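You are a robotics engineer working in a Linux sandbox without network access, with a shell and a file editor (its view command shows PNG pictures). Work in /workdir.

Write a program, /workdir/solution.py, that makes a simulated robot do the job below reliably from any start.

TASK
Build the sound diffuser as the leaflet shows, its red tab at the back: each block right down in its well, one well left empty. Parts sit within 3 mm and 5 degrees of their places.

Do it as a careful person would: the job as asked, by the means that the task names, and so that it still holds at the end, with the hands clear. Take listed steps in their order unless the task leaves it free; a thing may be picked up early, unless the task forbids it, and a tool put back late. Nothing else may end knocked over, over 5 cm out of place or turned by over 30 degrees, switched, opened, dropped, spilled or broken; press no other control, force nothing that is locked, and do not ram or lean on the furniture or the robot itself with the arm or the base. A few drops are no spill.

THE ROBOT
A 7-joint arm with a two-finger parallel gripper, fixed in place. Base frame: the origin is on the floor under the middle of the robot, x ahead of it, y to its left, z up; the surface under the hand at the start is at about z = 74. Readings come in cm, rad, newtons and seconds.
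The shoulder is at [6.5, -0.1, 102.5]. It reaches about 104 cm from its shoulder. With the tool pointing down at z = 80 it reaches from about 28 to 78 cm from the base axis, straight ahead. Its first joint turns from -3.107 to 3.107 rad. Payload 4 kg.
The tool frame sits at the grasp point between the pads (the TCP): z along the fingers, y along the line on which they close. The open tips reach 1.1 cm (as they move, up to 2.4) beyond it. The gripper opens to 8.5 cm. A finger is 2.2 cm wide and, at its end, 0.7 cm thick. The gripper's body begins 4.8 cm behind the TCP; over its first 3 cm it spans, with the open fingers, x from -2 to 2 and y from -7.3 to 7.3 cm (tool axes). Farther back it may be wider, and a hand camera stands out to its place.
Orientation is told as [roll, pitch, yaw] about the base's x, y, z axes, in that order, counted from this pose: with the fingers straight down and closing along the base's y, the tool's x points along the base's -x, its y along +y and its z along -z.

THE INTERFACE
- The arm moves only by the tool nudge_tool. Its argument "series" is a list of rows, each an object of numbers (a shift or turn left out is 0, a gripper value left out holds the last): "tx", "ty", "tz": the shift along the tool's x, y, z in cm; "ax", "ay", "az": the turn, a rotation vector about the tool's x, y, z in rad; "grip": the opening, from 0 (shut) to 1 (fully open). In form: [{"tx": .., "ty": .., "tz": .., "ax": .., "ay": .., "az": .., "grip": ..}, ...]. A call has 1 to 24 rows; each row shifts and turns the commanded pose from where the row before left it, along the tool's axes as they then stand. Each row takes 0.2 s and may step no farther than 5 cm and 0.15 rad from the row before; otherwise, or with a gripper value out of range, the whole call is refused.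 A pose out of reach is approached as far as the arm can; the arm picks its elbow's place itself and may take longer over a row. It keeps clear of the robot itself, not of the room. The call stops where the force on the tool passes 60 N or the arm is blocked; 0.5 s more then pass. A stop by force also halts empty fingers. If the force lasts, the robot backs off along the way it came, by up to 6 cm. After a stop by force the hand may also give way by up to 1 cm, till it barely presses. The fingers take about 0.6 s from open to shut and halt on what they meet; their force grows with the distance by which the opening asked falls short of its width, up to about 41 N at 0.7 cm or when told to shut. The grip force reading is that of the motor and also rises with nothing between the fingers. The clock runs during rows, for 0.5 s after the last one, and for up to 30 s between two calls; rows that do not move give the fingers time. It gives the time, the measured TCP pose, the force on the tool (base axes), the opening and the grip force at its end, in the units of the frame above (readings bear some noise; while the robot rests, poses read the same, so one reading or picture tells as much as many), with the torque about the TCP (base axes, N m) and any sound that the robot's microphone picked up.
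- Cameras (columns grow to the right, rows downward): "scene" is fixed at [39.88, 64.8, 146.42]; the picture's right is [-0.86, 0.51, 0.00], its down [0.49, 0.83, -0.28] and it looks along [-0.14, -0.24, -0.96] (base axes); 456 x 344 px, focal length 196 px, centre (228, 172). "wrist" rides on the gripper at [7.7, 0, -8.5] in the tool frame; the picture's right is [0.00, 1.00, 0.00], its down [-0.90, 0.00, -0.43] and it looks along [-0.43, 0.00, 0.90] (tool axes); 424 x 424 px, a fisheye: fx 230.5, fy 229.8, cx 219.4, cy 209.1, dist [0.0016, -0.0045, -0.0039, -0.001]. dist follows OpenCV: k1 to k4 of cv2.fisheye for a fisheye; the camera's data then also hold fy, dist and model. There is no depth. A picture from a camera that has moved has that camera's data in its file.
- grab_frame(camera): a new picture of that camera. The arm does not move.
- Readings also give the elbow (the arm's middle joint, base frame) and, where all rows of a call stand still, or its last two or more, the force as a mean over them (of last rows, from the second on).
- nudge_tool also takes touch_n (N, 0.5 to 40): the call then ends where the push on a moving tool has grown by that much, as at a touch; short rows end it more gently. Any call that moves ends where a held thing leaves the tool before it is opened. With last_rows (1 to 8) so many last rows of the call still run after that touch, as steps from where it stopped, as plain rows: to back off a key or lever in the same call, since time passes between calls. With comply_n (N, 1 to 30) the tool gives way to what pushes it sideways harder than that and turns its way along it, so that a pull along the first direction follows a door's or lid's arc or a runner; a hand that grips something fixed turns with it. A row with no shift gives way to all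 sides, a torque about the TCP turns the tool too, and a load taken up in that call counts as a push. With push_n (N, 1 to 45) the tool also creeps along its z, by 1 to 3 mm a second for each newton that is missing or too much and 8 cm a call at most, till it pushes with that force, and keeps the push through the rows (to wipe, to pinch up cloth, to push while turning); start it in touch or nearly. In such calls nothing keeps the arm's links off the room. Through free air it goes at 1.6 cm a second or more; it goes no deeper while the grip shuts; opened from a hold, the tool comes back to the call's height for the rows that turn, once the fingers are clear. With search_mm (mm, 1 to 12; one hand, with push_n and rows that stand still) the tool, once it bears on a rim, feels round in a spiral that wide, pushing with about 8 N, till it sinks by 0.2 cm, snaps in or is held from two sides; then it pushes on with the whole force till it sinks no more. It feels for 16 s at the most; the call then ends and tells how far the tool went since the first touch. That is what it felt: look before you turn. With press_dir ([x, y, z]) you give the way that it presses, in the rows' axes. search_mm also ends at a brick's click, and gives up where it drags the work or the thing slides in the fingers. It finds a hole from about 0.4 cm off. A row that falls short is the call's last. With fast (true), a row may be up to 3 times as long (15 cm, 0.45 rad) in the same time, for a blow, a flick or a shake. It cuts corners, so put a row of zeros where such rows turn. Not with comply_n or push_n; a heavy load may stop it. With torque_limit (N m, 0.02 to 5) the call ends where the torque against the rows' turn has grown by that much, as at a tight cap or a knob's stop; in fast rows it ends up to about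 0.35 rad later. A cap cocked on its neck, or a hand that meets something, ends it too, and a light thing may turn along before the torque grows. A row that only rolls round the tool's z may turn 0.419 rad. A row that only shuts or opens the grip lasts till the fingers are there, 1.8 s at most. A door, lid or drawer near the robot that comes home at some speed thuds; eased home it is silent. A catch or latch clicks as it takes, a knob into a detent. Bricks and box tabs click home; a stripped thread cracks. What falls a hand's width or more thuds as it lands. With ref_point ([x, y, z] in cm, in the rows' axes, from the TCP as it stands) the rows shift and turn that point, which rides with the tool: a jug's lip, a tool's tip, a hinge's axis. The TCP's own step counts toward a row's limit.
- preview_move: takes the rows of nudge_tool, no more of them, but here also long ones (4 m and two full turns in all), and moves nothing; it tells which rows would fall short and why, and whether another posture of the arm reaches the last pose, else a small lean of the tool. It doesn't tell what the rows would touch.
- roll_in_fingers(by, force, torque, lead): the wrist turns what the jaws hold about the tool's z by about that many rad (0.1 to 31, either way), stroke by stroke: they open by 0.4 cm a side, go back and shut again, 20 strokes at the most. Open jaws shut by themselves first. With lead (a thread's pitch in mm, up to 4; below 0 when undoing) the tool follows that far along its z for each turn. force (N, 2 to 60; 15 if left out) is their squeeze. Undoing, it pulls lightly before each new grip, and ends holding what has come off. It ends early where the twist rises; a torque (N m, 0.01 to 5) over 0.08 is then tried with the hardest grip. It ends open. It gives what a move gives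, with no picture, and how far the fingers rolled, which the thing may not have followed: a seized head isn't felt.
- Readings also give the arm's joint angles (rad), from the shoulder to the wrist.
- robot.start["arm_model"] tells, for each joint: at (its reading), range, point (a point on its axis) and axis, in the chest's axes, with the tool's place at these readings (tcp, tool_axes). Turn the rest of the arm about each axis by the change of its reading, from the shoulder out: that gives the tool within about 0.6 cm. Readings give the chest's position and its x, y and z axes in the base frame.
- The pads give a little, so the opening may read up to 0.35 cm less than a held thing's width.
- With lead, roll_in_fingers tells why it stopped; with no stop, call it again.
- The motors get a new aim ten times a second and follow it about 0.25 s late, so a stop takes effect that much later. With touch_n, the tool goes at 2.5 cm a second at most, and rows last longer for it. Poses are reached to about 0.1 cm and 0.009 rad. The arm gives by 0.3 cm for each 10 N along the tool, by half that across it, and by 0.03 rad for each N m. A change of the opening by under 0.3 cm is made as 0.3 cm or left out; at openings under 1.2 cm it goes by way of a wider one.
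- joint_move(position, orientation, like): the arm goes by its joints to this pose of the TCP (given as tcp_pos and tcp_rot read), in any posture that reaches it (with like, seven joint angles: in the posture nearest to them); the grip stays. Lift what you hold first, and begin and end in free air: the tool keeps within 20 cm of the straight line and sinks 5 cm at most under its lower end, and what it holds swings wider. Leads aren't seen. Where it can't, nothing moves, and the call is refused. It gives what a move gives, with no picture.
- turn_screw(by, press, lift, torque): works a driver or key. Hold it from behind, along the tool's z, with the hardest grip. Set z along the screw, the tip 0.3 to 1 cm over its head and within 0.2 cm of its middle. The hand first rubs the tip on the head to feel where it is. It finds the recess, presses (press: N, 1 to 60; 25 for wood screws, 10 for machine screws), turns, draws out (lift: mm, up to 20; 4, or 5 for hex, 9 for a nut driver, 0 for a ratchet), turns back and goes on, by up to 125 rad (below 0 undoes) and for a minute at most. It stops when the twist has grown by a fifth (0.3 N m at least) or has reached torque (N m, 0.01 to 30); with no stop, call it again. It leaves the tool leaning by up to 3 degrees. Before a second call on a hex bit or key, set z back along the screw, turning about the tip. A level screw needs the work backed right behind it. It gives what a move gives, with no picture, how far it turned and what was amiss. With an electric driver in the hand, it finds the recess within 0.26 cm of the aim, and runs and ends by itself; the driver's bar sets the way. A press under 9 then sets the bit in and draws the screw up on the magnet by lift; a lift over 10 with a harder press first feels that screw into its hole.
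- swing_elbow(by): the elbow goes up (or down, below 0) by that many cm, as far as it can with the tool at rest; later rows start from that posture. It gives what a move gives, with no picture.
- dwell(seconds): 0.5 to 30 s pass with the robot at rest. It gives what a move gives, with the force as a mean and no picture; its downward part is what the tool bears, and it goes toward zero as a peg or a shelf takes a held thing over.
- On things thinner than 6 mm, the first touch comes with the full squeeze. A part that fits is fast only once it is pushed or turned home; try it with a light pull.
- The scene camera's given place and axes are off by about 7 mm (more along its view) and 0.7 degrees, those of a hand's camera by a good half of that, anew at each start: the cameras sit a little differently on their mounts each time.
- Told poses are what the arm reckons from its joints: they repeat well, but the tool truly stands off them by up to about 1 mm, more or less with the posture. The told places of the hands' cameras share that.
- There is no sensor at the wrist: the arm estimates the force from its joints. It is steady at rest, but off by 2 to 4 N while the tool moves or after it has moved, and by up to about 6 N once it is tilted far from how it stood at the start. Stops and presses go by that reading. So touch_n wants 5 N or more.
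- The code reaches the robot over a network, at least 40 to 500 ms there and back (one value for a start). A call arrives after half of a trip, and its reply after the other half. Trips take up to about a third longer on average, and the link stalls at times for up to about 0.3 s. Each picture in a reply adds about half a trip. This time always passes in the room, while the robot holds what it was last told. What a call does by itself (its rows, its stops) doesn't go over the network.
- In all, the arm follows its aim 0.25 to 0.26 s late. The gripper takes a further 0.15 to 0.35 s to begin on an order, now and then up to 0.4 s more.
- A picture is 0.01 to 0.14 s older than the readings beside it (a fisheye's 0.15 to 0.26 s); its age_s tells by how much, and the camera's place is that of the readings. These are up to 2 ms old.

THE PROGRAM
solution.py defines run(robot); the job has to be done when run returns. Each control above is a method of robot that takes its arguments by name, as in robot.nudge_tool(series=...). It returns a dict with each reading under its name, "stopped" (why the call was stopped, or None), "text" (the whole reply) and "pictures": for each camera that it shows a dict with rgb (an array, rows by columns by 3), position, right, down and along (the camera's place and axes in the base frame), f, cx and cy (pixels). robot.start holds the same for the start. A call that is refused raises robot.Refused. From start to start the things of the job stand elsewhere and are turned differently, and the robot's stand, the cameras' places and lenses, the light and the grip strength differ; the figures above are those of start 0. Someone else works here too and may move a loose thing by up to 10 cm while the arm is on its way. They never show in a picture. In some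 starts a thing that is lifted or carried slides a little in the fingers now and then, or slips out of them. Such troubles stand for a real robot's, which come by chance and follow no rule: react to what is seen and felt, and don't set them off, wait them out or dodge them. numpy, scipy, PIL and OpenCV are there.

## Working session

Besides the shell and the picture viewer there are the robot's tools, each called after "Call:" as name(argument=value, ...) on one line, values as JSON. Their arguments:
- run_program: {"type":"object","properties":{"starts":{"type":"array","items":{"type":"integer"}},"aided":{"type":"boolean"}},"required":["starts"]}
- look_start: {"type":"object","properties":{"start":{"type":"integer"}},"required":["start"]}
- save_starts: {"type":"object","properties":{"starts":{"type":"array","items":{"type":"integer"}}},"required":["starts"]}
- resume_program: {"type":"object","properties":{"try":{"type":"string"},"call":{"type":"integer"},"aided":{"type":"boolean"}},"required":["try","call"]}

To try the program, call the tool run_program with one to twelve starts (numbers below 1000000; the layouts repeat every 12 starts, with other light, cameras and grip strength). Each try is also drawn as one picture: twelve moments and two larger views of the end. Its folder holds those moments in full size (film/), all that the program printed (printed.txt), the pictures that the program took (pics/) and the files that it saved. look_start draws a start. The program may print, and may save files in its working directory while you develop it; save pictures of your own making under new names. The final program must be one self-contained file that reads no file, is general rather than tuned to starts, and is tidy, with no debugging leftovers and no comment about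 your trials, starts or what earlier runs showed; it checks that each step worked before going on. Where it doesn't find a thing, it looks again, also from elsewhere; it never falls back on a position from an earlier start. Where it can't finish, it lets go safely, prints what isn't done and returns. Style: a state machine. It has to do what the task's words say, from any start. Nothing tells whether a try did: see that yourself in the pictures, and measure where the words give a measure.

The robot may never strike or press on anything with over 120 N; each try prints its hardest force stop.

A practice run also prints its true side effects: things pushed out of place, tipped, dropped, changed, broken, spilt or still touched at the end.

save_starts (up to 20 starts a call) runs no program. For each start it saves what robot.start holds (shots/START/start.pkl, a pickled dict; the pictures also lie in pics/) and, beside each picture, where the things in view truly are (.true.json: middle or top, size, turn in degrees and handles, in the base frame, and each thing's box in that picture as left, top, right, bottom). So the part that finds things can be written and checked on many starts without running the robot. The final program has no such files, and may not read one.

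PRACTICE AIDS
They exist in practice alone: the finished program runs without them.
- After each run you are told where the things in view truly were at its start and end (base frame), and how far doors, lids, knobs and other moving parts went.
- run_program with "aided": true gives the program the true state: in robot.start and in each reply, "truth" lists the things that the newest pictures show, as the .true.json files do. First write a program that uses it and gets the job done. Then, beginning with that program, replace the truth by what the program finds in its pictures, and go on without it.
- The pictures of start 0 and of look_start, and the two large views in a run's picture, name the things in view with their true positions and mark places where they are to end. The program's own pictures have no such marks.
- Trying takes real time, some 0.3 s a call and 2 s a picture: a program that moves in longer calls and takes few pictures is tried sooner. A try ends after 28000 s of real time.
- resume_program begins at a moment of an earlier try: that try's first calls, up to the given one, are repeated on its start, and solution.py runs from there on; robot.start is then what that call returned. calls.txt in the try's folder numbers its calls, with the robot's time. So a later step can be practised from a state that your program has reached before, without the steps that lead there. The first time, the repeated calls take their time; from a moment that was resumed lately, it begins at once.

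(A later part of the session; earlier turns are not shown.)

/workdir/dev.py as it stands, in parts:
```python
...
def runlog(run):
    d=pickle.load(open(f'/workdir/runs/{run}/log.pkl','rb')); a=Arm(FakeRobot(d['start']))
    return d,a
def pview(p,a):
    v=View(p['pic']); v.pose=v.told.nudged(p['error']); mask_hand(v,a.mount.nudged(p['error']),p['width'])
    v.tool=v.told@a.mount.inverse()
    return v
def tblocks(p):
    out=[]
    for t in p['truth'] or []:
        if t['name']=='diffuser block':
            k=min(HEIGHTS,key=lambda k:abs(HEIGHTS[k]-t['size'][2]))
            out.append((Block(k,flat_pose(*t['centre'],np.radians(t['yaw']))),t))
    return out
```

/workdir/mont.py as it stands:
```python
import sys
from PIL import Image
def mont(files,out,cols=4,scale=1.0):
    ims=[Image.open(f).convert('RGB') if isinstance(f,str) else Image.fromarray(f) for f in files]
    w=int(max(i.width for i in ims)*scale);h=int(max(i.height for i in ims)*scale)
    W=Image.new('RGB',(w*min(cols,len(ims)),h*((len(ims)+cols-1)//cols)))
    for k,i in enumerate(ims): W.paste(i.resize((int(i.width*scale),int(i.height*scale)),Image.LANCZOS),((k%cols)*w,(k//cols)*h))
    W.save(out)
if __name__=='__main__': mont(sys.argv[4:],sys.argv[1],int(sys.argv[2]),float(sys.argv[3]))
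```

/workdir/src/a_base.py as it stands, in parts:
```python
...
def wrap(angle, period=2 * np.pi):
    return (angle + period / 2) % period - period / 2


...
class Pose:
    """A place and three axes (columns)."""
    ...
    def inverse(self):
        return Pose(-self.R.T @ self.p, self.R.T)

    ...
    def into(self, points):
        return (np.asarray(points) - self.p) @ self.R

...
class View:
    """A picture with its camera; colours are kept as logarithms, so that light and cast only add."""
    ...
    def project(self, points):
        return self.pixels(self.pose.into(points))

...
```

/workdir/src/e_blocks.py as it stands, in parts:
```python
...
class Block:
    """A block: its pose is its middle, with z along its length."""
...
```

```bash
cd /workdir; cat > t12.py <<'E'
from dev import *
np.set_printoptions(suppress=True,precision=2,linewidth=200)
for run in sys.argv[1:]:
    d,a=runlog(run); print(run)
    prev=None; lastT=None
    for p in d['pics']:
        T=tblocks(p)
        if p['held'] is None: prev=None; continue
        v=View(p['pic']); tool=v.told@a.mount.inverse()
        h=Block(p['held'][0],tool@Pose(p['held'][1],p['held'][2]))
        tb,t=min(T,key=lambda b:np.linalg.norm(b[0].pose.p-h.pose.p))
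        e=(tb.pose.p-h.pose.p)@tool.R
        if np.abs(e).max()>0.17 or t['tilt']>1: print(' ',p['call'],p['state'],h.kind,'tool-axes offset',e,'tilt',t['tilt'],'yaw',np.round(np.degrees(wrap(np.radians(t['yaw'])-h.pose.heading,np.pi/2))),'w',p['width'])
E
python3 t12.py 008_start0 008_start1 008_start4 008_start5 008_start6; for i in 0 1 4 5 6; do echo == $i; grep -n "left the tool\|sound\|thud\|^survey\|^lost" runs/008_start$i/dbg.txt | sed 's/q=\[[^]]*\]//' | cut -c1-200; grep "above seat" runs/008_start$i/dbg.txt | awk '{print $NF,$(NF-1)}' | tr '\n' ' '; done
```

```text
008_start0
008_start1
  78 align cream tool-axes offset [ 0.02 -0.   -0.19] tilt 0 yaw 0.0 w 3.81
  143 align orange tool-axes offset [ 0.   -0.06 -0.2 ] tilt 1 yaw 0.0 w 3.81
  231 grasp brown tool-axes offset [ 0.19 -0.04 -0.07] tilt 0 yaw -0.0 w 3.81
  236 align brown tool-axes offset [ 0.17  0.   -0.08] tilt 0 yaw -0.0 w 3.81
008_start4
  57 align cream tool-axes offset [ 0.17 -0.    0.03] tilt 0 yaw -0.0 w 3.8
  74 align cream tool-axes offset [0.03 0.03 0.48] tilt 1 yaw -0.0 w 3.8
  77 align cream tool-axes offset [ 0.   -0.02  0.44] tilt 1 yaw 0.0 w 3.8
  79 align cream tool-axes offset [ 0.01 -0.01  0.45] tilt 1 yaw -0.0 w 3.8
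  89 grasp cream tool-axes offset [ 0.18 -0.06  0.11] tilt 0 yaw -1.0 w 3.8
  178 align teal tool-axes offset [ 0.19  0.02 -1.43] tilt 20 yaw 0.0 w 3.8
  180 align teal tool-axes offset [-0.44 -0.01 -2.54] tilt 41 yaw 0.0 w 3.8
  196 align teal tool-axes offset [0.05 0.02 0.66] tilt 1 yaw -1.0 w 3.8
  198 align teal tool-axes offset [ 0.06 -0.02  0.57] tilt 1 yaw -0.0 w 3.8
  209 align teal tool-axes offset [ 0.03 -0.02  0.79] tilt 1 yaw 0.0 w 3.8
  212 align teal tool-axes offset [-0.02  0.03  0.86] tilt 1 yaw -0.0 w 3.8
  214 align teal tool-axes offset [ 0.03 -0.02  0.86] tilt 1 yaw 0.0 w 3.8
  243 align brown tool-axes offset [ 0.18 -0.04  0.09] tilt 1 yaw -0.0 w 3.8
  248 align brown tool-axes offset [0.19 0.03 0.06] tilt 1 yaw -0.0 w 3.8
  260 align brown tool-axes offset [ 0.03 -0.05  0.43] tilt 0 yaw 0.0 w 3.8
  263 align brown tool-axes offset [0.04 0.03 0.38] tilt 0 yaw -0.0 w 3.8
  265 align brown tool-axes offset [ 0.01 -0.01  0.36] tilt 1 yaw 0.0 w 3.8
  275 grasp brown tool-axes offset [ 0.2  -0.04  0.11] tilt 0 yaw 0.0 w 3.8
  280 align brown tool-axes offset [0.22 0.   0.08] tilt 0 yaw -0.0 w 3.8
  282 align brown tool-axes offset [0.18 0.08 0.13] tilt 1 yaw -0.0 w 3.8
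008_start5
  106 grasp orange tool-axes offset [ 0.02  0.03 -0.04] tilt 2 yaw -0.0 w 3.84
  111 align orange tool-axes offset [0.1  0.05 0.04] tilt 2 yaw -0.0 w 3.84
  113 align orange tool-axes offset [0.09 0.04 0.05] tilt 2 yaw -0.0 w 3.84
  123 grasp orange tool-axes offset [ 0.08 -0.    0.08] tilt 2 yaw -0.0 w 3.84
  151 grasp orange tool-axes offset [0.09 0.   0.01] tilt 2 yaw -0.0 w 3.84
  153 align orange tool-axes offset [ 0.1  -0.05  0.02] tilt 2 yaw -0.0 w 3.84
  156 align orange tool-axes offset [0.11 0.02 0.06] tilt 2 yaw -0.0 w 3.84
  158 align orange tool-axes offset [ 0.06 -0.02  0.08] tilt 2 yaw -0.0 w 3.84
  168 grasp teal tool-axes offset [ 0.07 -0.07 -0.02] tilt 2 yaw -1.0 w 3.84
  170 align teal tool-axes offset [ 0.03 -0.01  0.06] tilt 2 yaw -0.0 w 3.84
  173 align teal tool-axes offset [ 0.08 -0.04  0.02] tilt 2 yaw 0.0 w 3.84
  182 grasp teal tool-axes offset [ 0.09  0.02 -0.02] tilt 2 yaw 0.0 w 3.84
  184 align teal tool-axes offset [0.03 0.04 0.06] tilt 2 yaw 0.0 w 3.84
  187 align teal tool-axes offset [ 0.03  0.01 -0.02] tilt 2 yaw 1.0 w 3.84
  189 align teal tool-axes offset [ 0.08 -0.03 -0.02] tilt 2 yaw 0.0 w 3.84
  199 grasp teal tool-axes offset [ 0.15 -0.03  0.02] tilt 2 yaw 0.0 w 3.84
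  229 align teal tool-axes offset [0.13 0.01 0.05] tilt 2 yaw -0.0 w 3.8
  244 grasp teal tool-axes offset [ 0.05 -0.04 -0.02] tilt 2 yaw -0.0 w 3.84
  247 align teal tool-axes offset [-0.06 -0.02  0.27] tilt 1 yaw 1.0 w 3.8
  250 align teal tool-axes offset [ 0.01 -0.03  0.24] tilt 0 yaw 1.0 w 3.8
  252 align teal tool-axes offset [-0.07 -0.01  0.24] tilt 0 yaw 1.0 w 3.8
  261 grasp brown tool-axes offset [ 0.05 -0.01  0.09] tilt 2 yaw -0.0 w 3.8
  263 align brown tool-axes offset [ 0.05 -0.06  0.06] tilt 2 yaw 0.0 w 3.8
  266 align brown tool-axes offset [ 0.05 -0.02  0.07] tilt 2 yaw -0.0 w 3.8
  268 align brown tool-axes offset [ 0.12 -0.07  0.05] tilt 2 yaw 0.0 w 3.8
  280 align brown tool-axes offset [ 0.11 -0.05  0.07] tilt 2 yaw -0.0 w 3.84
  295 grasp brown tool-axes offset [ 0.03 -0.15 -0.01] tilt 2 yaw 1.0 w 3.84
  297 align brown tool-axes offset [ 0.01 -0.1   0.08] tilt 2 yaw 1.0 w 3.84
  300 align brown tool-axes offset [ 0.05 -0.08  0.09] tilt 2 yaw 0.0 w 3.84
008_start6
  102 align cream tool-axes offset [-0.01 -0.09  0.27] tilt 0 yaw 1.0 w 3.81
  105 align cream tool-axes offset [-0.07 -0.14  0.29] tilt 0 yaw 0.0 w 3.81
  107 align cream tool-axes offset [-0.06 -0.09  0.27] tilt 0 yaw 0.0 w 3.81
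  136 align orange tool-axes offset [-0.11 -0.08  0.27] tilt 1 yaw 0.0 w 3.81
  139 align orange tool-axes offset [-0.07 -0.11  0.3 ] tilt 1 yaw 1.0 w 3.81
  141 align orange tool-axes offset [-0.04 -0.07  0.31] tilt 0 yaw 0.0 w 3.81
  151 grasp orange tool-axes offset [-0.22  0.03  0.01] tilt 0 yaw -1.0 w 3.81
  153 align orange tool-axes offset [-0.19 -0.09  0.  ] tilt 1 yaw 0.0 w 3.81
  156 align orange tool-axes offset [-0.19 -0.14  0.05] tilt 0 yaw -0.0 w 3.81
  203 align teal tool-axes offset [-0.16 -0.05  0.51] tilt 0 yaw 0.0 w 3.81
  206 align teal tool-axes offset [-0.2  -0.06  0.53] tilt 1 yaw -0.0 w 3.81
  208 align teal tool-axes offset [-0.17 -0.07  0.59] tilt 1 yaw 0.0 w 3.81
  220 align teal tool-axes offset [ 0.02 -0.05  0.29] tilt 0 yaw 0.0 w 3.81
  223 align teal tool-axes offset [ 0.05 -0.1   0.29] tilt 0 yaw -0.0 w 3.81
  225 align teal tool-axes offset [ 0.02 -0.11  0.23] tilt 0 yaw -0.0 w 3.81
  237 align brown tool-axes offset [-0.22 -0.09  0.74] tilt 0 yaw -0.0 w 3.81
  240 align brown tool-axes offset [-0.2  -0.05  0.74] tilt 0 yaw -0.0 w 3.81
  242 align brown tool-axes offset [-0.2  -0.13  0.71] tilt 0 yaw 0.0 w 3.81
  252 grasp brown tool-axes offset [-0.18  0.09  0.01] tilt 1 yaw -0.0 w 3.81
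  259 align brown tool-axes offset [-0.18 -0.1  -0.03] tilt 0 yaw -1.0 w 3.81
== 0
3:survey #1
30:survey #37
149:    #129 nudge_tool n=17 t=260.0 p=[34.66, 49.11, 87.01] F=[1.4, 0.0, -1.3] w=0.0 gf=32.6  stopped in row 7: the held thing left the tool; the commanded pose is now the measured one stopped in row
152:lost #129
154:survey #130
] -0.01 ] -0.03 ] -0. ] 0. ] 0.01 ] -0.01 ] -0.06 ] -0.02 ] 0. ] -0.01 ] -0. ] -0.01 ] 0.01 ] 1.19 == 1
4:survey #2
] -0.03 ] -0.03 ] -0.03 ] 0. ] -0.04 ] 1.06 ] -0.02 -0.019] 0.028 ] 0. ] -0.01 ] 0.01 ] 1.16 ] 1.12 ] 1.13 ] 0.02 == 4
4:survey #2
] 1.12 ] 0.01 ] 0.38 ] 0.07 1.24] 0.05 ] 1.12 ] 0.01 ] 0. ] -0.95 ] 0.54 ] 1.96 ] -0.01 ] -0.01 ] 0.34 ] -0. == 5
4:survey #2
156:    #124 nudge_tool n=20 t=227.5 p=[38.19, 28.84, 89.07] F=[-1.2, -0.2, 0.9] w=1.72 gf=2.5  stopped in row 6: the held thing left the tool; the commanded pose is now the measured one heard: thud s
159:lost #124
161:survey #125
255:    #200 nudge_tool n=15 t=362.5 p=[28.52, 56.5, 90.59] F=[0.5, 0.7, 1.3] w=0.0 gf=34.8  stopped in row 4: the held thing left the tool; the commanded pose is now the measured one stopped in row 4
258:lost #200
260:survey #201
] 1.36 ] 0.02 ] 1.16 ] 0.01 ] 0.01 ] -0.01 ] 0. ] -0.03 ] 0.01 ] 0.2 ] 0. ] 1.11 0.001] -0.043 ] 1.11 == 6
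4:survey #2
32:    #40 nudge_tool n=22 t=82.3 p=[40.94, 53.25, 86.67] F=[0.5, -2.1, 0.2] w=0.0 gf=22.9  stopped in row 19: the held thing left the tool; the commanded pose is now the measured one stopped in row 1
34:lost #40
36:survey #41
] 0. 0.031] 0.09 ] 0.19 ] 0.01 ] 1.48 ] 0. ] 0.03 0.021] 0.017 ] 1.65 ] 0.23 ] 0.7 ] -0.01 1.121] 0.061 ] 1.13 
```

```bash
cd /workdir; cd runs/008_start3/pics; ls | head -8; ls | sort -n | tail -n +45 | awk -F_ '$1+0>40' | xargs rm -f; ls | wc -l; cd /workdir; rm -f runs/008_start3/calls.txt.bak; du -sh runs/008_start3; sed -n 1,19p runs/008_start3/dbg.txt | cut -c1-120
grep -B9 -A3 "above seat.* 1\.[01]" runs/008_start1/dbg.txt | sed 's/q=\[[^]]*\]//' | cut -c1-170 | head -64
```

```text
000_scene.json
000_scene.png
000_wrist.json
000_wrist.png
004_wrist.json
004_wrist.png
006_wrist.json
006_wrist.png
44
12M	runs/008_start3
find_frame #0
    #1 swing_elbow n=0 t=3.4 p=[43.87, 9.46, 108.72] F=[0.9, 1.2, 0.6] w=8.53 gf=0.0 q=[-0.3, 0.3, -0.7, 1.5, 0.2, 1.5, 
survey #1
    #2 nudge_tool n=20 t=8.0 p=[54.98, 17.27, 107.29] F=[1.6, -1.0, -0.7] w=8.53 gf=0.0 q=[0.0, 0.3, -0.3, 1.5, -0.1, 1.
    #4 nudge_tool n=5 t=9.6 p=[46.76, 24.69, 107.28] F=[2.4, -1.6, 0.2] w=8.53 gf=0.1 q=[0.2, 0.2, -0.3, 1.7, -0.1, 1.0,
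    #6 nudge_tool n=5 t=11.3 p=[38.61, 32.03, 107.28] F=[3.5, 0.2, -0.9] w=8.53 gf=0.0 q=[0.4, 0.1, -0.4, 1.7, 0.0, 0.9,
    #8 nudge_tool n=5 t=13.0 p=[30.44, 39.34, 107.31] F=[3.3, -0.6, -1.5] w=8.53 gf=0.1 q=[0.6, 0.1, -0.5, 1.7, 0.2, 0.9
    #10 nudge_tool n=5 t=14.7 p=[22.28, 46.78, 107.27] F=[2.5, -0.6, -2.4] w=8.53 gf=0.1 q=[0.9, 0.2, -0.5, 1.6, 0.4, 1.
    #12 nudge_tool n=5 t=16.4 p=[29.58, 54.97, 107.35] F=[1.7, -1.1, -1.6] w=8.53 gf=0.1 q=[0.9, 0.5, -0.5, 1.3, 0.5, 1.
    #14 nudge_tool n=5 t=18.0 p=[37.82, 47.54, 107.33] F=[1.9, 0.8, -1.2] w=8.53 gf=0.1 q=[0.7, 0.4, -0.5, 1.4, 0.4, 1.0
    #16 nudge_tool n=5 t=19.7 p=[46.02, 40.22, 107.18] F=[2.5, 0.6, -2.0] w=8.53 gf=0.0 q=[0.4, 0.4, -0.5, 1.4, 0.2, 1.0
    #18 nudge_tool n=5 t=21.4 p=[54.19, 32.86, 107.24] F=[2.6, 0.5, -0.2] w=8.53 gf=0.0 q=[0.2, 0.5, -0.5, 1.3, 0.2, 1.0
    #20 nudge_tool n=5 t=23.1 p=[62.38, 25.5, 107.21] F=[2.0, 0.2, -0.3] w=8.53 gf=0.1 q=[0.1, 0.6, -0.5, 1.2, 0.1, 1.1,
    #22 nudge_tool n=8 t=27.1 p=[48.48, 44.86, 103.92] F=[2.9, 0.4, -1.2] w=8.53 gf=0.0 q=[0.6, 0.6, -0.4, 1.1, 0.3, 1.2
    #23 nudge_tool n=6 t=28.9 p=[50.55, 46.83, 89.9] F=[2.8, -0.1, -1.6] w=8.53 gf=0.0 q=[0.6, 0.7, -0.4, 1.7, 0.8, 0.3,
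    #25 nudge_tool n=7 t=31.0 p=[50.63, 46.94, 89.89] F=[0.6, 1.6, 0.2] w=8.53 gf=0.0 q=[0.7, 1.0, -0.4, 0.8, 0.3, 1.4, 
    #27 nudge_tool n=13 t=34.3 p=[49.9, 46.09, 90.79] F=[2.7, 0.7, -0.6] w=8.53 gf=0.0 q=[0.5, 1.0, -0.7, 0.9, 0.5, 1.4,
    #29 nudge_tool n=13 t=37.6 p=[50.55, 46.91, 86.92] F=[2.3, 0.8, -1.0] w=8.53 gf=0.0 q=[0.6, 0.8, -0.3, 1.4, 0.3, 0.7
    #31 nudge_tool n=13 t=40.9 p=[49.93, 46.22, 90.81] F=[1.2, 0.4, -1.1] w=8.53 gf=0.1 q=[0.9, 0.9, 0.1, 0.9, 0.0, 1.3,
   frame [-0.013  0.006  0.   ] -0.01 n=5
    #125 nudge_tool n=3 t=226.7 p=[49.68, 42.53, 92.1] F=[-0.6, -1.1, -0.8] w=3.81 gf=37.1  
    #126 nudge_tool n=7 t=228.7 p=[49.67, 42.62, 82.95] F=[-0.3, -1.3, -0.7] w=3.81 gf=36.3  
   frame [-0.  0.  0.] 0.00 n=1
    #128 nudge_tool n=3 t=230.2 p=[49.67, 42.62, 83.0] F=[-0.3, -1.3, -0.7] w=3.81 gf=36.8  
   frame [-0.009  0.009  0.   ] 0.00 n=2
    miss [-0.026  0.012  1.985]
insert #129
    #130 nudge_tool n=15 t=233.2 p=[49.69, 42.62, 82.07] F=[-0.9, -2.4, -1.3] w=3.81 gf=36.9  stopped in row 11: the force on the tool changed by as much as was asked; th
    above seat [ 0.05  -0.026  1.06 ]
release #130
    #131 nudge_tool n=3 t=234.7 p=[49.69, 42.62, 82.07] F=[-0.9, -2.3, -0.9] w=4.88 gf=0.0   mean force: [-0.97, -2.36, -0.97]
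    #132 nudge_tool n=4 t=236.1 p=[49.67, 42.67, 87.1] F=[-0.3, -1.5, -1.6] w=4.88 gf=0.1  
--
    #217 nudge_tool n=3 t=380.3 p=[46.67, 45.55, 95.51] F=[0.5, -3.0, -0.8] w=3.81 gf=36.2  
    #218 nudge_tool n=6 t=382.1 p=[46.42, 45.54, 87.78] F=[0.4, -2.0, -0.8] w=3.81 gf=36.8  
   frame [0. 0. 0.] 0.00 n=0
    #220 nudge_tool n=3 t=383.6 p=[46.64, 45.64, 87.77] F=[-0.1, -2.5, -0.8] w=3.81 gf=37.0  
   frame [0. 0. 0.] 0.00 n=0
    #222 nudge_tool n=3 t=385.0 p=[46.64, 45.59, 87.77] F=[0.1, -2.2, -0.8] w=3.81 gf=36.9  
    miss [-0.019  0.105  1.97 ]
insert #222
    #223 nudge_tool n=15 t=387.7 p=[46.61, 45.57, 86.97] F=[0.0, -1.3, -0.2] w=3.81 gf=37.0  stopped in row 10: the force on the tool changed by as much as was asked; the
    above seat [ 0.048 -0.006  1.16 ]
release #223
    #224 nudge_tool n=3 t=389.4 p=[46.64, 45.56, 86.98] F=[0.5, -1.5, 0.1] w=4.88 gf=0.1   mean force: [0.41, -1.46, 0.1]
    #225 nudge_tool n=4 t=390.8 p=[46.65, 45.5, 91.97] F=[0.2, -1.1, -1.0] w=4.88 gf=0.0  
--
    #234 nudge_tool n=3 t=405.6 p=[34.37, 45.6, 95.45] F=[0.7, -1.2, 0.0] w=3.81 gf=36.8  
    #235 nudge_tool n=6 t=407.5 p=[34.31, 45.69, 87.85] F=[0.1, -0.8, -0.7] w=3.81 gf=36.5  
   frame [-0.004  0.004  0.   ] 0.00 n=3
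    #237 nudge_tool n=3 t=409.1 p=[34.46, 45.66, 87.82] F=[-0.2, -1.3, -0.9] w=3.81 gf=36.8  
   frame [-0.004  0.004  0.   ] 0.00 n=3
    #239 nudge_tool n=3 t=410.5 p=[34.41, 45.59, 87.87] F=[-0.1, -1.4, -1.0] w=3.81 gf=36.7  
    miss [ 0.088 -0.025  1.992]
insert #239
    #240 nudge_tool n=15 t=413.1 p=[34.35, 45.6, 86.96] F=[-0.3, -1.0, -0.8] w=3.81 gf=36.9  stopped in row 10: the force on the tool changed by as much as was asked; the
    above seat [ 0.021 -0.064  1.12 ]
release #240
    #241 nudge_tool n=3 t=414.7 p=[34.37, 45.62, 87.05] F=[-0.2, -1.0, -0.7] w=4.91 gf=0.0   mean force: [-0.24, -1.02, -0.77]
    #242 nudge_tool n=4 t=416.1 p=[34.39, 45.64, 92.04] F=[-0.5, -1.6, -0.5] w=4.91 gf=0.2  
--
    #251 nudge_tool n=3 t=432.6 p=[40.4, 33.34, 95.37] F=[0.3, -2.0, -0.9] w=3.81 gf=37.3  
    #252 nudge_tool n=6 t=434.5 p=[40.41, 33.25, 87.85] F=[0.4, -0.5, -0.9] w=3.81 gf=36.9  
   frame [ 0.023 -0.023  0.   ] -0.01 n=3
    #254 nudge_tool n=3 t=435.9 p=[40.44, 33.26, 87.86] F=[-0.5, -0.5, -1.0] w=3.81 gf=37.2  
   frame [ 0.017 -0.018  0.   ] -0.00 n=3
    #256 nudge_tool n=3 t=437.5 p=[40.53, 33.31, 87.85] F=[0.1, -0.9, -1.3] w=3.81 gf=37.2  
    miss [-0.085 -0.011  1.968]
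insert #256
    #257 nudge_tool n=15 t=440.0 p=[40.5, 33.36, 87.01] F=[0.7, 0.1, -0.2] w=3.81 gf=36.8  stopped in row 9: the force on the tool changed by as much as was asked; the co
    above seat [0.09  0.058 1.13 ]
release #257
    #258 nudge_tool n=3 t=441.6 p=[40.5, 33.36, 87.02] F=[1.1, -0.2, 0.7] w=4.91 gf=0.1   mean force: [1.05, -0.23, 0.52]
    #259 nudge_tool n=4 t=443.1 p=[40.52, 33.28, 92.12] F=[1.0, -1.7, -0.5] w=4.91 gf=0.0  
```

```bash
cd /workdir; cat > t13.py <<'E'
from dev import *
ims=[]
for run,call in (('007_start2',80),('008_start0',130),('008_start5',125),('008_start5',201),('008_start6',41)):
    d,a=runlog(run)
    P=[p for p in d['pics'] if p['call']>call][:10]
    before=[p for p in d['pics'] if p['call']<call][-1]
    T={}
    for p in P:
        for b,t in tblocks(p): T[tuple(t['centre'])]=(b,t)
    known=[x[1] for x in P[0]['blocks']]
    F=Pose(*P[0]['frame'])
    for b,t in T.values():
        if min(np.linalg.norm(b.pose.p-k) for k in known)>0.5:
            print(run,b.kind,t,F.into(b.pose.p).round(1))
            p=min(P,key=lambda p:np.linalg.norm(View(p['pic']).project(b.pose.p)-[219,170]))
            v=pview(p,a); u=v.project(b.pose.p).round().astype(int)
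            ims.append(cv2.resize(cv2.getRectSubPix(np.ascontiguousarray(v.rgb),(140,140),tuple(map(float,u))),None,fx=3,fy=3,interpolation=cv2.INTER_CUBIC))
mont(ims,'v/a.png',3,1)
E
python3 t13.py
```

```text
007_start2 cream {'name': 'diffuser block', 'centre': [43.8, 48.5, 77.2], 'size': [3.8, 3.8, 3.4], 'yaw': -45.0, 'tilt': 29, 'foot_top_z': [74.8, 79.7]} [6.5 1.8 3.2]
007_start2 cream {'name': 'diffuser block', 'centre': [15.1, 34.5, 75.7], 'size': [3.8, 3.8, 3.4], 'yaw': -15.0, 'tilt': 0, 'foot_top_z': [74.0, 77.4]} [-23.8  12.1   1.7]
007_start2 cream {'name': 'diffuser block', 'centre': [37.6, 42.6, 77.2], 'size': [3.8, 3.8, 3.4], 'yaw': -46.0, 'tilt': 24, 'foot_top_z': [74.8, 79.5]} [-2.1  2.   3.2]
008_start0 orange {'name': 'diffuser block', 'centre': [33.9, 53.2, 76.2], 'size': [3.8, 3.8, 5.8], 'yaw': -74.0, 'tilt': 83, 'foot_top_z': [74.0, 78.5]} [-7.2 12.2  2.2]
008_start0 teal {'name': 'diffuser block', 'centre': [34.4, 57.4, 78.1], 'size': [3.8, 3.8, 8.2], 'yaw': 18.0, 'tilt': 0, 'foot_top_z': [74.0, 82.2]} [-3.9 14.8  4.1]
008_start5 orange {'name': 'diffuser block', 'centre': [30.4, 40.0, 76.9], 'size': [3.8, 3.8, 5.8], 'yaw': 60.0, 'tilt': 0, 'foot_top_z': [74.0, 79.8]} [-18.9   0.5   2.8]
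008_start5 cream {'name': 'diffuser block', 'centre': [47.1, 47.0, 77.2], 'size': [3.8, 3.8, 3.4], 'yaw': -135.0, 'tilt': 26, 'foot_top_z': [74.8, 79.6]} [-2.1 -6.4  3.1]
008_start5 orange {'name': 'diffuser block', 'centre': [7.3, 19.7, 6.5], 'size': [3.8, 3.8, 5.8], 'yaw': 112.0, 'tilt': 90, 'foot_top_z': [4.6, 8.4]} [-49.6   2.5 -67.6]
008_start5 teal {'name': 'diffuser block', 'centre': [28.6, 56.9, 78.1], 'size': [3.8, 3.8, 8.2], 'yaw': -22.0, 'tilt': 0, 'foot_top_z': [74.0, 82.2]} [-8.2 13.7  4. ]
008_start5 cream {'name': 'diffuser block', 'centre': [47.2, 46.9, 77.2], 'size': [3.8, 3.8, 3.4], 'yaw': -135.0, 'tilt': 28, 'foot_top_z': [74.8, 79.6]} [-2.1 -6.5  3.1]
008_start5 orange {'name': 'diffuser block', 'centre': [7.3, 19.7, 6.5], 'size': [3.8, 3.8, 5.8], 'yaw': 112.0, 'tilt': 90, 'foot_top_z': [4.6, 8.4]} [-49.6   2.5 -67.6]
008_start6 cream {'name': 'diffuser block', 'centre': [47.4, 53.1, 77.9], 'size': [3.8, 3.8, 3.4], 'yaw': -111.0, 'tilt': 129, 'foot_top_z': [74.8, 81.1]} [ 2.2 -2.4  3.8]
```

View /workdir/v/a.png

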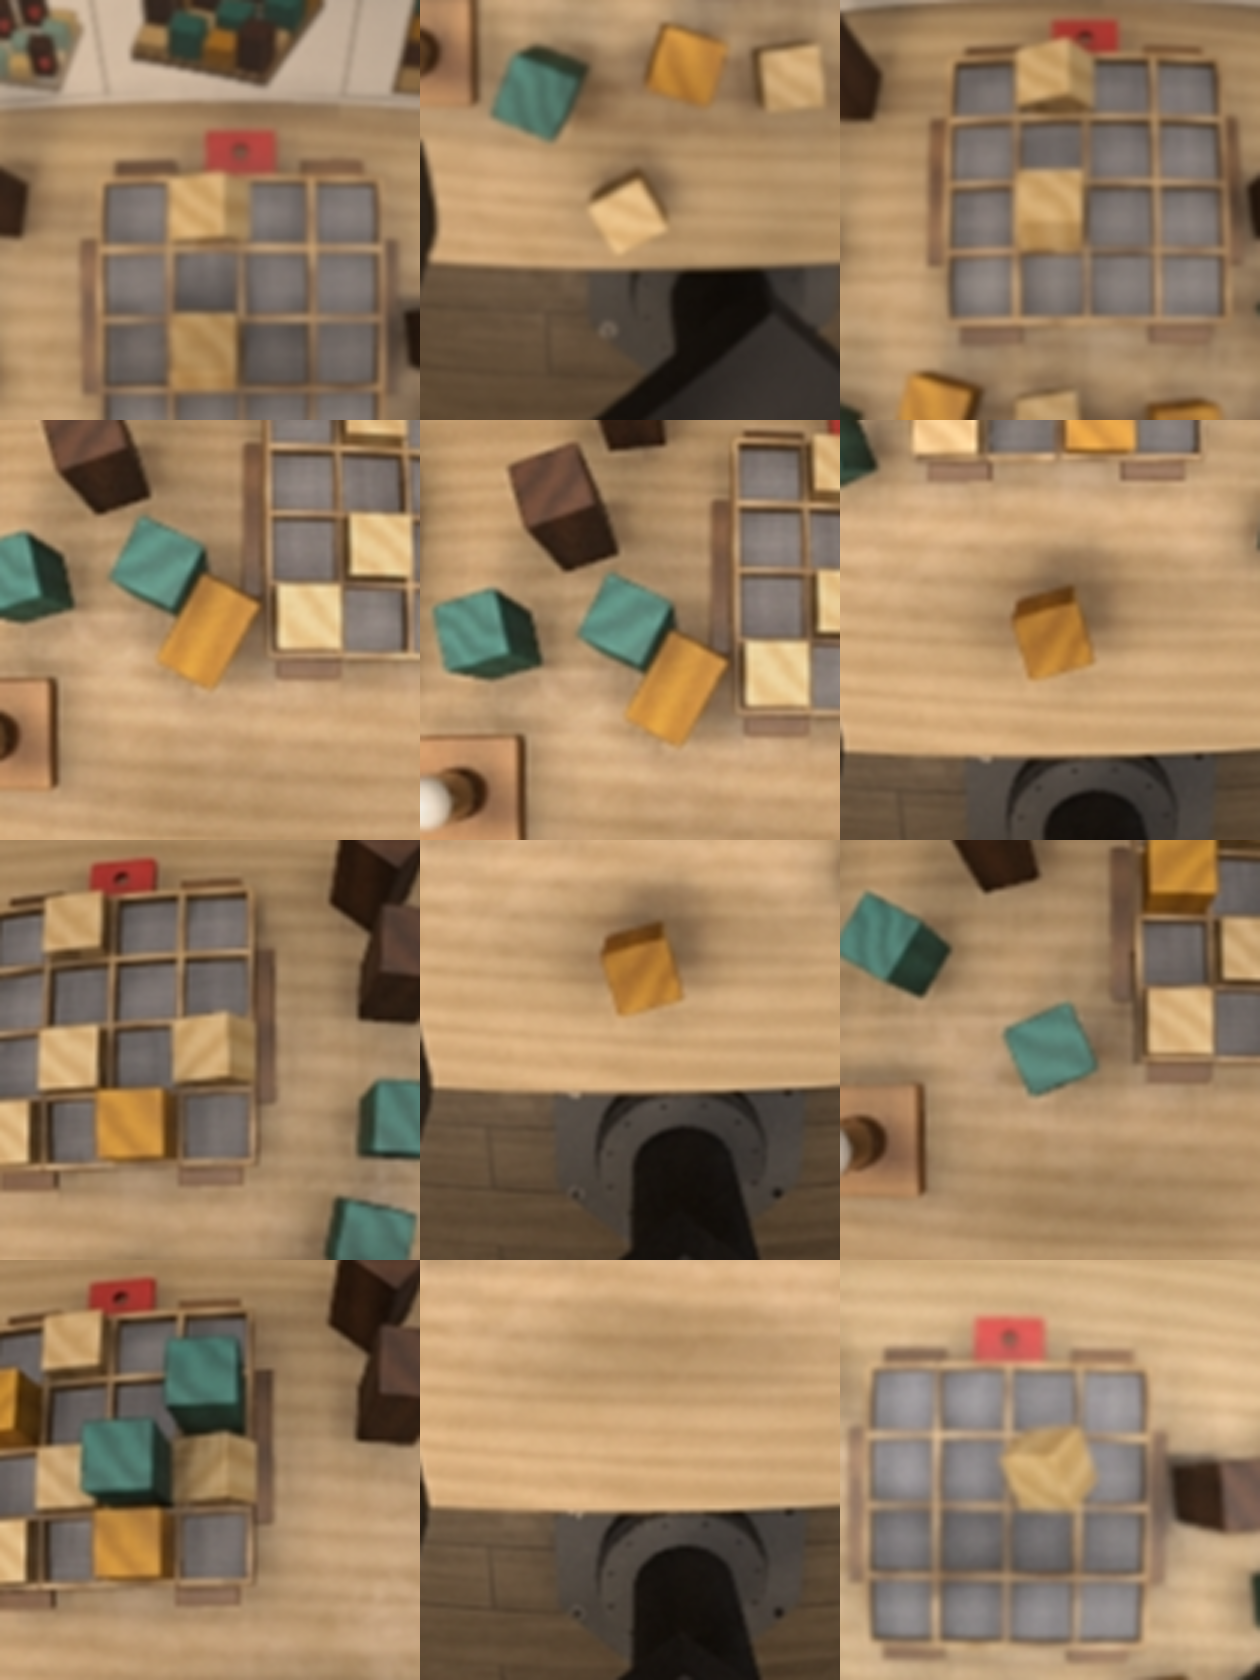

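```bash
cd /workdir; cat > exp1.py <<'E'
import numpy as np
from scipy.spatial.transform import Rotation as Ro
def run(robot):
    f=open('dbg.txt','w')
    r=robot.nudge_tool(series=[{}])
    def R(r): return Ro.from_euler('xyz',r['tcp_rot']).as_matrix()*[-1,1,-1]
    p0=np.array(r['tcp_pos']); R0=R(r)
    def go(r,ps,**k):
        rows=[];b=np.array(r['tcp_pos'])
        for p in ps:
            rows.append(dict(zip(('tx','ty','tz'),map(float,(p-b)@R(r))))); b=p
        return robot.nudge_tool(series=rows,**k)
    ex=R0[:,0]*[1,1,0]; ex/=np.linalg.norm(ex); ey=np.cross(ex,[0,0,1])
    for name,e in (('x',ex),('y',ey)):
        for o in (-.45,-.35,-.25,-.15,-.05,.05,.15,.25,.35,.45):
            s=p0+e*o
            r=go(r,[s,s]); r=go(r,[s,s]); a=np.array(r['tcp_pos'])-p0; f0=np.array(r['contact_force'])
            b=np.array(r['tcp_pos'])
            r=go(r,[b-[0,0,d] for d in np.arange(.15,2.3,.15)],touch_n=8)
            c=np.array(r['tcp_pos'])-p0
            print(name,o,'start %.2f %.2f'%(a@ex,a@ey),'end %.2f %.2f z %.2f'%(c@ex,c@ey,c[2]),np.round(r['contact_force']-f0,1),(r['stopped'] or '')[:18],file=f,flush=True)
            b=np.array(r['tcp_pos']); r=go(r,[np.r_[b[:2],p0[2]]]*2)
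    r=robot.grab_frame(camera='wrist')
E
cp exp1.py solution.py; grep -n "^222\|^ *222" runs/008_start1/calls.txt | cut -c1-200
```

```text
222:222 385.0 s nudge_tool
```

Call:
resume_program(try="008_start1", call=129)

```text
start 1: the program ran to its end; ended at 355 s after 82 calls; force stops 0; side effects: wj block is still touched; picture: runs/009_start1/film.png
truly, at the start (base frame, cm): diffuser block middle [48.2, 29.5, 78.1], turned -148.0 degrees; diffuser block middle [23.9, 27.9, 75.7], turned -43.0 degrees; diffuser block middle [56.4, 38.8, 79.3], turned -81.0 degrees; diffuser block middle [33.7, 30.6, 76.9], turned 95.0 degrees; diffuser block middle [23.4, 37.2, 76.9], turned -49.0 degrees; diffuser block middle [51.9, 23.5, 79.3], turned 40.0 degrees; diffuser block middle [40.0, 24.0, 78.1], turned -116.0 degrees; diffuser block middle [33.0, 54.5, 79.3], turned 126.0 degrees; diffuser block middle [29.6, 23.0, 75.7], turned 30.0 degrees; diffuser block middle [23.5, 51.0, 78.1], turned 20.0 degrees; diffuser block middle [16.1, 33.0, 75.7], turned 32.0 degrees; diffuser block middle [6.7, 60.5, 75.7], turned 39.0 degrees; diffuser block middle [16.2, 42.6, 78.1], turned -59.0 degrees; diffuser block middle [33.5, 14.8, 76.9], turned -46.0 degrees; diffuser block middle [23.7, 61.8, 79.3], turned -169.0 degrees; thumb nut middle [14.3, 64.3, 92.2], turned -45.0 degrees
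truly, at the end (base frame, cm): diffuser block middle [48.2, 29.5, 78.1], turned -148.0 degrees; diffuser block middle [37.4, 42.5, 76.6], turned -136.0 degrees; diffuser block middle [56.4, 38.8, 79.3], turned -81.0 degrees; diffuser block middle [33.7, 30.6, 76.9], turned 95.0 degrees; diffuser block middle [49.5, 42.3, 79.5], turned 135.0 degrees; diffuser block middle [51.9, 23.5, 79.3], turned 40.0 degrees; diffuser block middle [40.0, 24.0, 78.1], turned -116.0 degrees; diffuser block middle [33.0, 54.5, 79.3], turned 126.0 degrees; diffuser block middle [31.3, 42.5, 76.6], turned -45.0 degrees; diffuser block middle [23.5, 51.0, 78.1], turned 20.0 degrees; diffuser block middle [43.6, 48.7, 76.6], turned 45.0 degrees; diffuser block middle [43.6, 36.4, 76.6], turned -135.0 degrees; diffuser block middle [16.2, 42.6, 78.1], turned -59.0 degrees; diffuser block middle [37.5, 36.4, 77.8], turned -45.0 degrees; diffuser block middle [23.7, 61.8, 79.3], turned -169.0 degrees; diffuser frame middle [41.6, 43.7, 75.1], turned -45.0 degrees
```

```bash
cd /workdir; cat runs/009_start1/dbg.txt
```

```text
x -0.45 start -0.49 -0.01 end -0.40 -0.06 z -0.64 [-0.6  0.3  0.9] stopped in row 9: 
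x -0.35 start -0.30 -0.04 end -0.35 -0.10 z -0.61 [ 0.5 -0.1 -0.6] stopped in row 10:
x -0.25 start -0.27 -0.03 end -0.13 -0.05 z -0.85 [ 1.7 -0.9  2. ] stopped in row 10:
x -0.15 start -0.13 0.02 end -0.13 -0.04 z -2.01 [ 0.  -1.1  3. ] 
x -0.05 start -0.10 -0.03 end -0.01 -0.02 z -2.02 [ 0.5 -1.3  3.8] 
x 0.05 start 0.01 -0.01 end 0.08 -0.01 z -2.03 [-2.5 -1.3  6.2] 
x 0.15 start 0.07 -0.06 end 0.11 -0.00 z -2.02 [0.4 0.1 3.5] 
x 0.25 start 0.23 0.06 end 0.15 0.02 z -2.00 [-3.9  0.2  6.6] 
x 0.35 start 0.28 0.04 end 0.18 0.03 z -0.81 [-1.   0.9  0.5] stopped in row 11:
x 0.45 start 0.44 0.04 end 0.43 0.06 z -0.61 [-0.8 -0.1  1.4] stopped in row 9: 
y -0.45 start 0.02 -0.47 end -0.00 -0.45 z -0.64 [-0.3 -0.5  1.8] stopped in row 9: 
y -0.35 start -0.01 -0.35 end -0.01 -0.39 z -0.64 [-0.7 -0.4  1.3] stopped in row 9: 
y -0.25 start -0.00 -0.27 end 0.04 -0.14 z -0.74 [-0.6 -1.2  2.1] stopped in row 9: 
y -0.15 start -0.08 -0.13 end -0.05 -0.08 z -0.80 [-1.  -0.4  0.8] stopped in row 10:
y -0.05 start 0.01 -0.00 end 0.02 0.01 z -0.85 [-0.1 -1.9  1. ] stopped in row 9: 
y 0.05 start 0.01 0.06 end 0.08 0.01 z -2.03 [-2.1 -0.6  4.9] 
y 0.15 start -0.06 0.17 end 0.02 0.12 z -2.01 [0.2 0.4 3.2] 
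y 0.25 start 0.03 0.25 end 0.05 0.16 z -2.01 [ 1.  -0.3  4.2] 
y 0.35 start 0.06 0.35 end 0.05 0.21 z -2.02 [1.6 3.  3.5] 
y 0.45 start -0.06 0.42 end 0.05 0.22 z -2.00 [1.9 1.8 3.9] 
```

```bash
cd /workdir; cat > exp2.py <<'E'
import numpy as np
from scipy.spatial.transform import Rotation as Ro
def run(robot):
    f=open('dbg.txt','w')
    r=robot.nudge_tool(series=[{}])
    def R(r): return Ro.from_euler('xyz',r['tcp_rot']).as_matrix()*[-1,1,-1]
    p0=np.array(r['tcp_pos']); R0=R(r)
    def go(r,ps,**k):
        rows=[];b=np.array(r['tcp_pos']); rot=Ro.from_matrix(R(r).T@R0).as_rotvec()
        for p in ps:
            rows.append(dict(zip(('tx','ty','tz'),map(float,(p-b)@R(r))))); b=p
        rows[0].update(zip(('ax','ay','az'),map(float,rot)))
        return robot.nudge_tool(series=rows,**k)
    ex=R0[:,0]*[1,1,0]; ex/=np.linalg.norm(ex); ey=np.cross(ex,[0,0,1])
    p0=p0+0.03*ex+0.13*ey
    for mode in ('touch18','comply','search'):
        for o in ((.25,0),(0,-.25),(-.35,0),(0,.35),(.3,.3),(-.45,0),(.5,-.5)):
            s=p0+ex*o[0]+ey*o[1]
            r=go(r,[s,s]); r=go(r,[s,s]); a=np.array(r['tcp_pos'])-p0; f0=np.array(r['contact_force']); t0=r['time_s']
            b=np.array(r['tcp_pos'])
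            if mode=='touch18': r=go(r,[b-[0,0,d] for d in np.arange(.15,2.3,.15)],touch_n=18)
            if mode=='comply': r=go(r,[b-[0,0,d] for d in np.arange(.15,2.3,.15)],touch_n=18,comply_n=3)
            if mode=='search':
                r=go(r,[b-[0,0,d] for d in np.arange(.15,2.3,.15)],touch_n=8)
                r=robot.nudge_tool(series=[{}]*3,push_n=12,search_mm=8,press_dir=(np.array([0,0,-1])@R(r)).tolist())
            c=np.array(r['tcp_pos'])-p0
            extra=[l for l in r['text'].split('\n') if l.split(':')[0] not in ('time_s','tcp_pos','tcp_rot','contact_force','ft_torque','gripper_width','gripper_force','joint angles','elbow','chest position','chest axes',"joints allow a turn about the tool's z of")]
            print(mode,'start %.2f %.2f'%(a@ex,a@ey),'end %.2f %.2f z %.2f'%(c@ex,c@ey,c[2]),np.round(r['contact_force']-f0,1),'t %.1f'%(r['time_s']-t0),np.degrees(Ro.from_matrix(R0.T@R(r)).as_rotvec()).round(1),(r['stopped'] or '')[:18],extra if mode=='search' else '',file=f,flush=True)
            b=np.array(r['tcp_pos']); r=go(r,[np.r_[b[:2],p0[2]]]*2)
            r2=robot.grab_frame(camera='wrist')
            t=min([t for t in r2['truth'] if t['name']=='diffuser block'],key=lambda t:np.linalg.norm(np.array(t['centre'])-r2['tcp_pos']))
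            print('      in hand',((np.array(t['centre'])-r2['tcp_pos'])@R(r2)).round(2),t['tilt'],file=f)
E
cp exp2.py solution.py
```

```text
(no output)
```

Call:
resume_program(try="008_start1", call=129, aided=true)

```text
start 1: the program crashed; ended at 238 s after 6 calls; force stops 0; side effects: wj block is still touched; picture: runs/010_start1/film.png
truly, at the start (base frame, cm): diffuser block middle [48.2, 29.5, 78.1], turned -148.0 degrees; diffuser block middle [23.9, 27.9, 75.7], turned -43.0 degrees; diffuser block middle [56.4, 38.8, 79.3], turned -81.0 degrees; diffuser block middle [33.7, 30.6, 76.9], turned 95.0 degrees; diffuser block middle [23.4, 37.2, 76.9], turned -49.0 degrees; diffuser block middle [51.9, 23.5, 79.3], turned 40.0 degrees; diffuser block middle [40.0, 24.0, 78.1], turned -116.0 degrees; diffuser block middle [33.0, 54.5, 79.3], turned 126.0 degrees; diffuser block middle [29.6, 23.0, 75.7], turned 30.0 degrees; diffuser block middle [23.5, 51.0, 78.1], turned 20.0 degrees; diffuser block middle [16.1, 33.0, 75.7], turned 32.0 degrees; diffuser block middle [6.7, 60.5, 75.7], turned 39.0 degrees; diffuser block middle [16.2, 42.6, 78.1], turned -59.0 degrees; diffuser block middle [33.5, 14.8, 76.9], turned -46.0 degrees; diffuser block middle [23.7, 61.8, 79.3], turned -169.0 degrees; thumb nut middle [14.3, 64.3, 92.2], turned -45.0 degrees
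truly, at the end (base frame, cm): diffuser block middle [48.2, 29.5, 78.1], turned -148.0 degrees; diffuser block middle [37.5, 42.6, 76.6], turned -136.0 degrees; diffuser block middle [56.4, 38.8, 79.3], turned -81.0 degrees; diffuser block middle [33.7, 30.6, 76.9], turned 95.0 degrees; diffuser block middle [49.8, 42.3, 79.5], turned 135.0 degrees; diffuser block middle [51.9, 23.5, 79.3], turned 40.0 degrees; diffuser block middle [40.0, 24.0, 78.1], turned -116.0 degrees; diffuser block middle [33.0, 54.5, 79.3], turned 126.0 degrees; diffuser block middle [31.3, 42.6, 76.6], turned -45.0 degrees; diffuser block middle [23.5, 51.0, 78.1], turned 20.0 degrees; diffuser block middle [43.6, 48.7, 76.6], turned 45.0 degrees; diffuser block middle [43.6, 36.4, 76.6], turned -135.0 degrees; diffuser block middle [16.2, 42.6, 78.1], turned -59.0 degrees; diffuser block middle [37.5, 36.4, 77.8], turned -45.0 degrees; diffuser block middle [23.7, 61.8, 79.3], turned -169.0 degrees; diffuser frame middle [41.7, 43.7, 75.1], turned -45.0 degrees
Traceback (most recent call last):
  File "solution.py", line 31, in run
    t=min([t for t in r2['truth'] if t['name']=='diffuser block'],key=lambda t:np.linalg.norm(np.array(t['centre'])-r2['tcp_pos']))
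  File "solution.py", line 31, in <lambda>
    t=min([t for t in r2['truth'] if t['name']=='diffuser block'],key=lambda t:np.linalg.norm(np.array(t['centre'])-r2['tcp_pos']))
                                                                                                                    ~~^^^^^^^^^^^
KeyError: 'tcp_pos'
```

```bash
cd /workdir; sed -i "s/r2\['tcp_pos'\]/r['tcp_pos']/g; s/@R(r2)/@R(r)/" exp2.py; cp exp2.py solution.py
```

```text
(no output)
```

Call:
resume_program(try="008_start1", call=129, aided=true)

```text
start 1: the program ran to its end; ended at 423 s after 113 calls; force stops 0; side effects: wj block is still touched; picture: runs/011_start1/film.png
truly, at the start (base frame, cm): diffuser block middle [48.2, 29.5, 78.1], turned -148.0 degrees; diffuser block middle [23.9, 27.9, 75.7], turned -43.0 degrees; diffuser block middle [56.4, 38.8, 79.3], turned -81.0 degrees; diffuser block middle [33.7, 30.6, 76.9], turned 95.0 degrees; diffuser block middle [23.4, 37.2, 76.9], turned -49.0 degrees; diffuser block middle [51.9, 23.5, 79.3], turned 40.0 degrees; diffuser block middle [40.0, 24.0, 78.1], turned -116.0 degrees; diffuser block middle [33.0, 54.5, 79.3], turned 126.0 degrees; diffuser block middle [29.6, 23.0, 75.7], turned 30.0 degrees; diffuser block middle [23.5, 51.0, 78.1], turned 20.0 degrees; diffuser block middle [16.1, 33.0, 75.7], turned 32.0 degrees; diffuser block middle [6.7, 60.5, 75.7], turned 39.0 degrees; diffuser block middle [16.2, 42.6, 78.1], turned -59.0 degrees; diffuser block middle [33.5, 14.8, 76.9], turned -46.0 degrees; diffuser block middle [23.7, 61.8, 79.3], turned -169.0 degrees; thumb nut middle [14.3, 64.3, 92.2], turned -45.0 degrees
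truly, at the end (base frame, cm): diffuser block middle [48.2, 29.5, 78.1], turned -148.0 degrees; diffuser block middle [37.5, 42.6, 76.6], turned -135.0 degrees; diffuser block middle [56.4, 38.8, 79.3], turned -81.0 degrees; diffuser block middle [33.7, 30.6, 76.9], turned 95.0 degrees; diffuser block middle [49.8, 42.7, 80.0], turned 135.0 degrees; diffuser block middle [51.9, 23.5, 79.3], turned 40.0 degrees; diffuser block middle [40.0, 24.0, 78.1], turned -116.0 degrees; diffuser block middle [33.0, 54.5, 79.3], turned 126.0 degrees; diffuser block middle [31.5, 42.6, 76.6], turned -45.0 degrees; diffuser block middle [23.5, 51.0, 78.1], turned 20.0 degrees; diffuser block middle [43.6, 48.8, 76.6], turned 46.0 degrees; diffuser block middle [43.7, 36.6, 76.6], turned -135.0 degrees; diffuser block middle [16.2, 42.6, 78.1], turned -59.0 degrees; diffuser block middle [37.6, 36.5, 77.8], turned -45.0 degrees; diffuser block middle [23.7, 61.8, 79.3], turned -169.0 degrees; diffuser frame middle [41.7, 43.8, 75.1], turned -45.0 degrees
```

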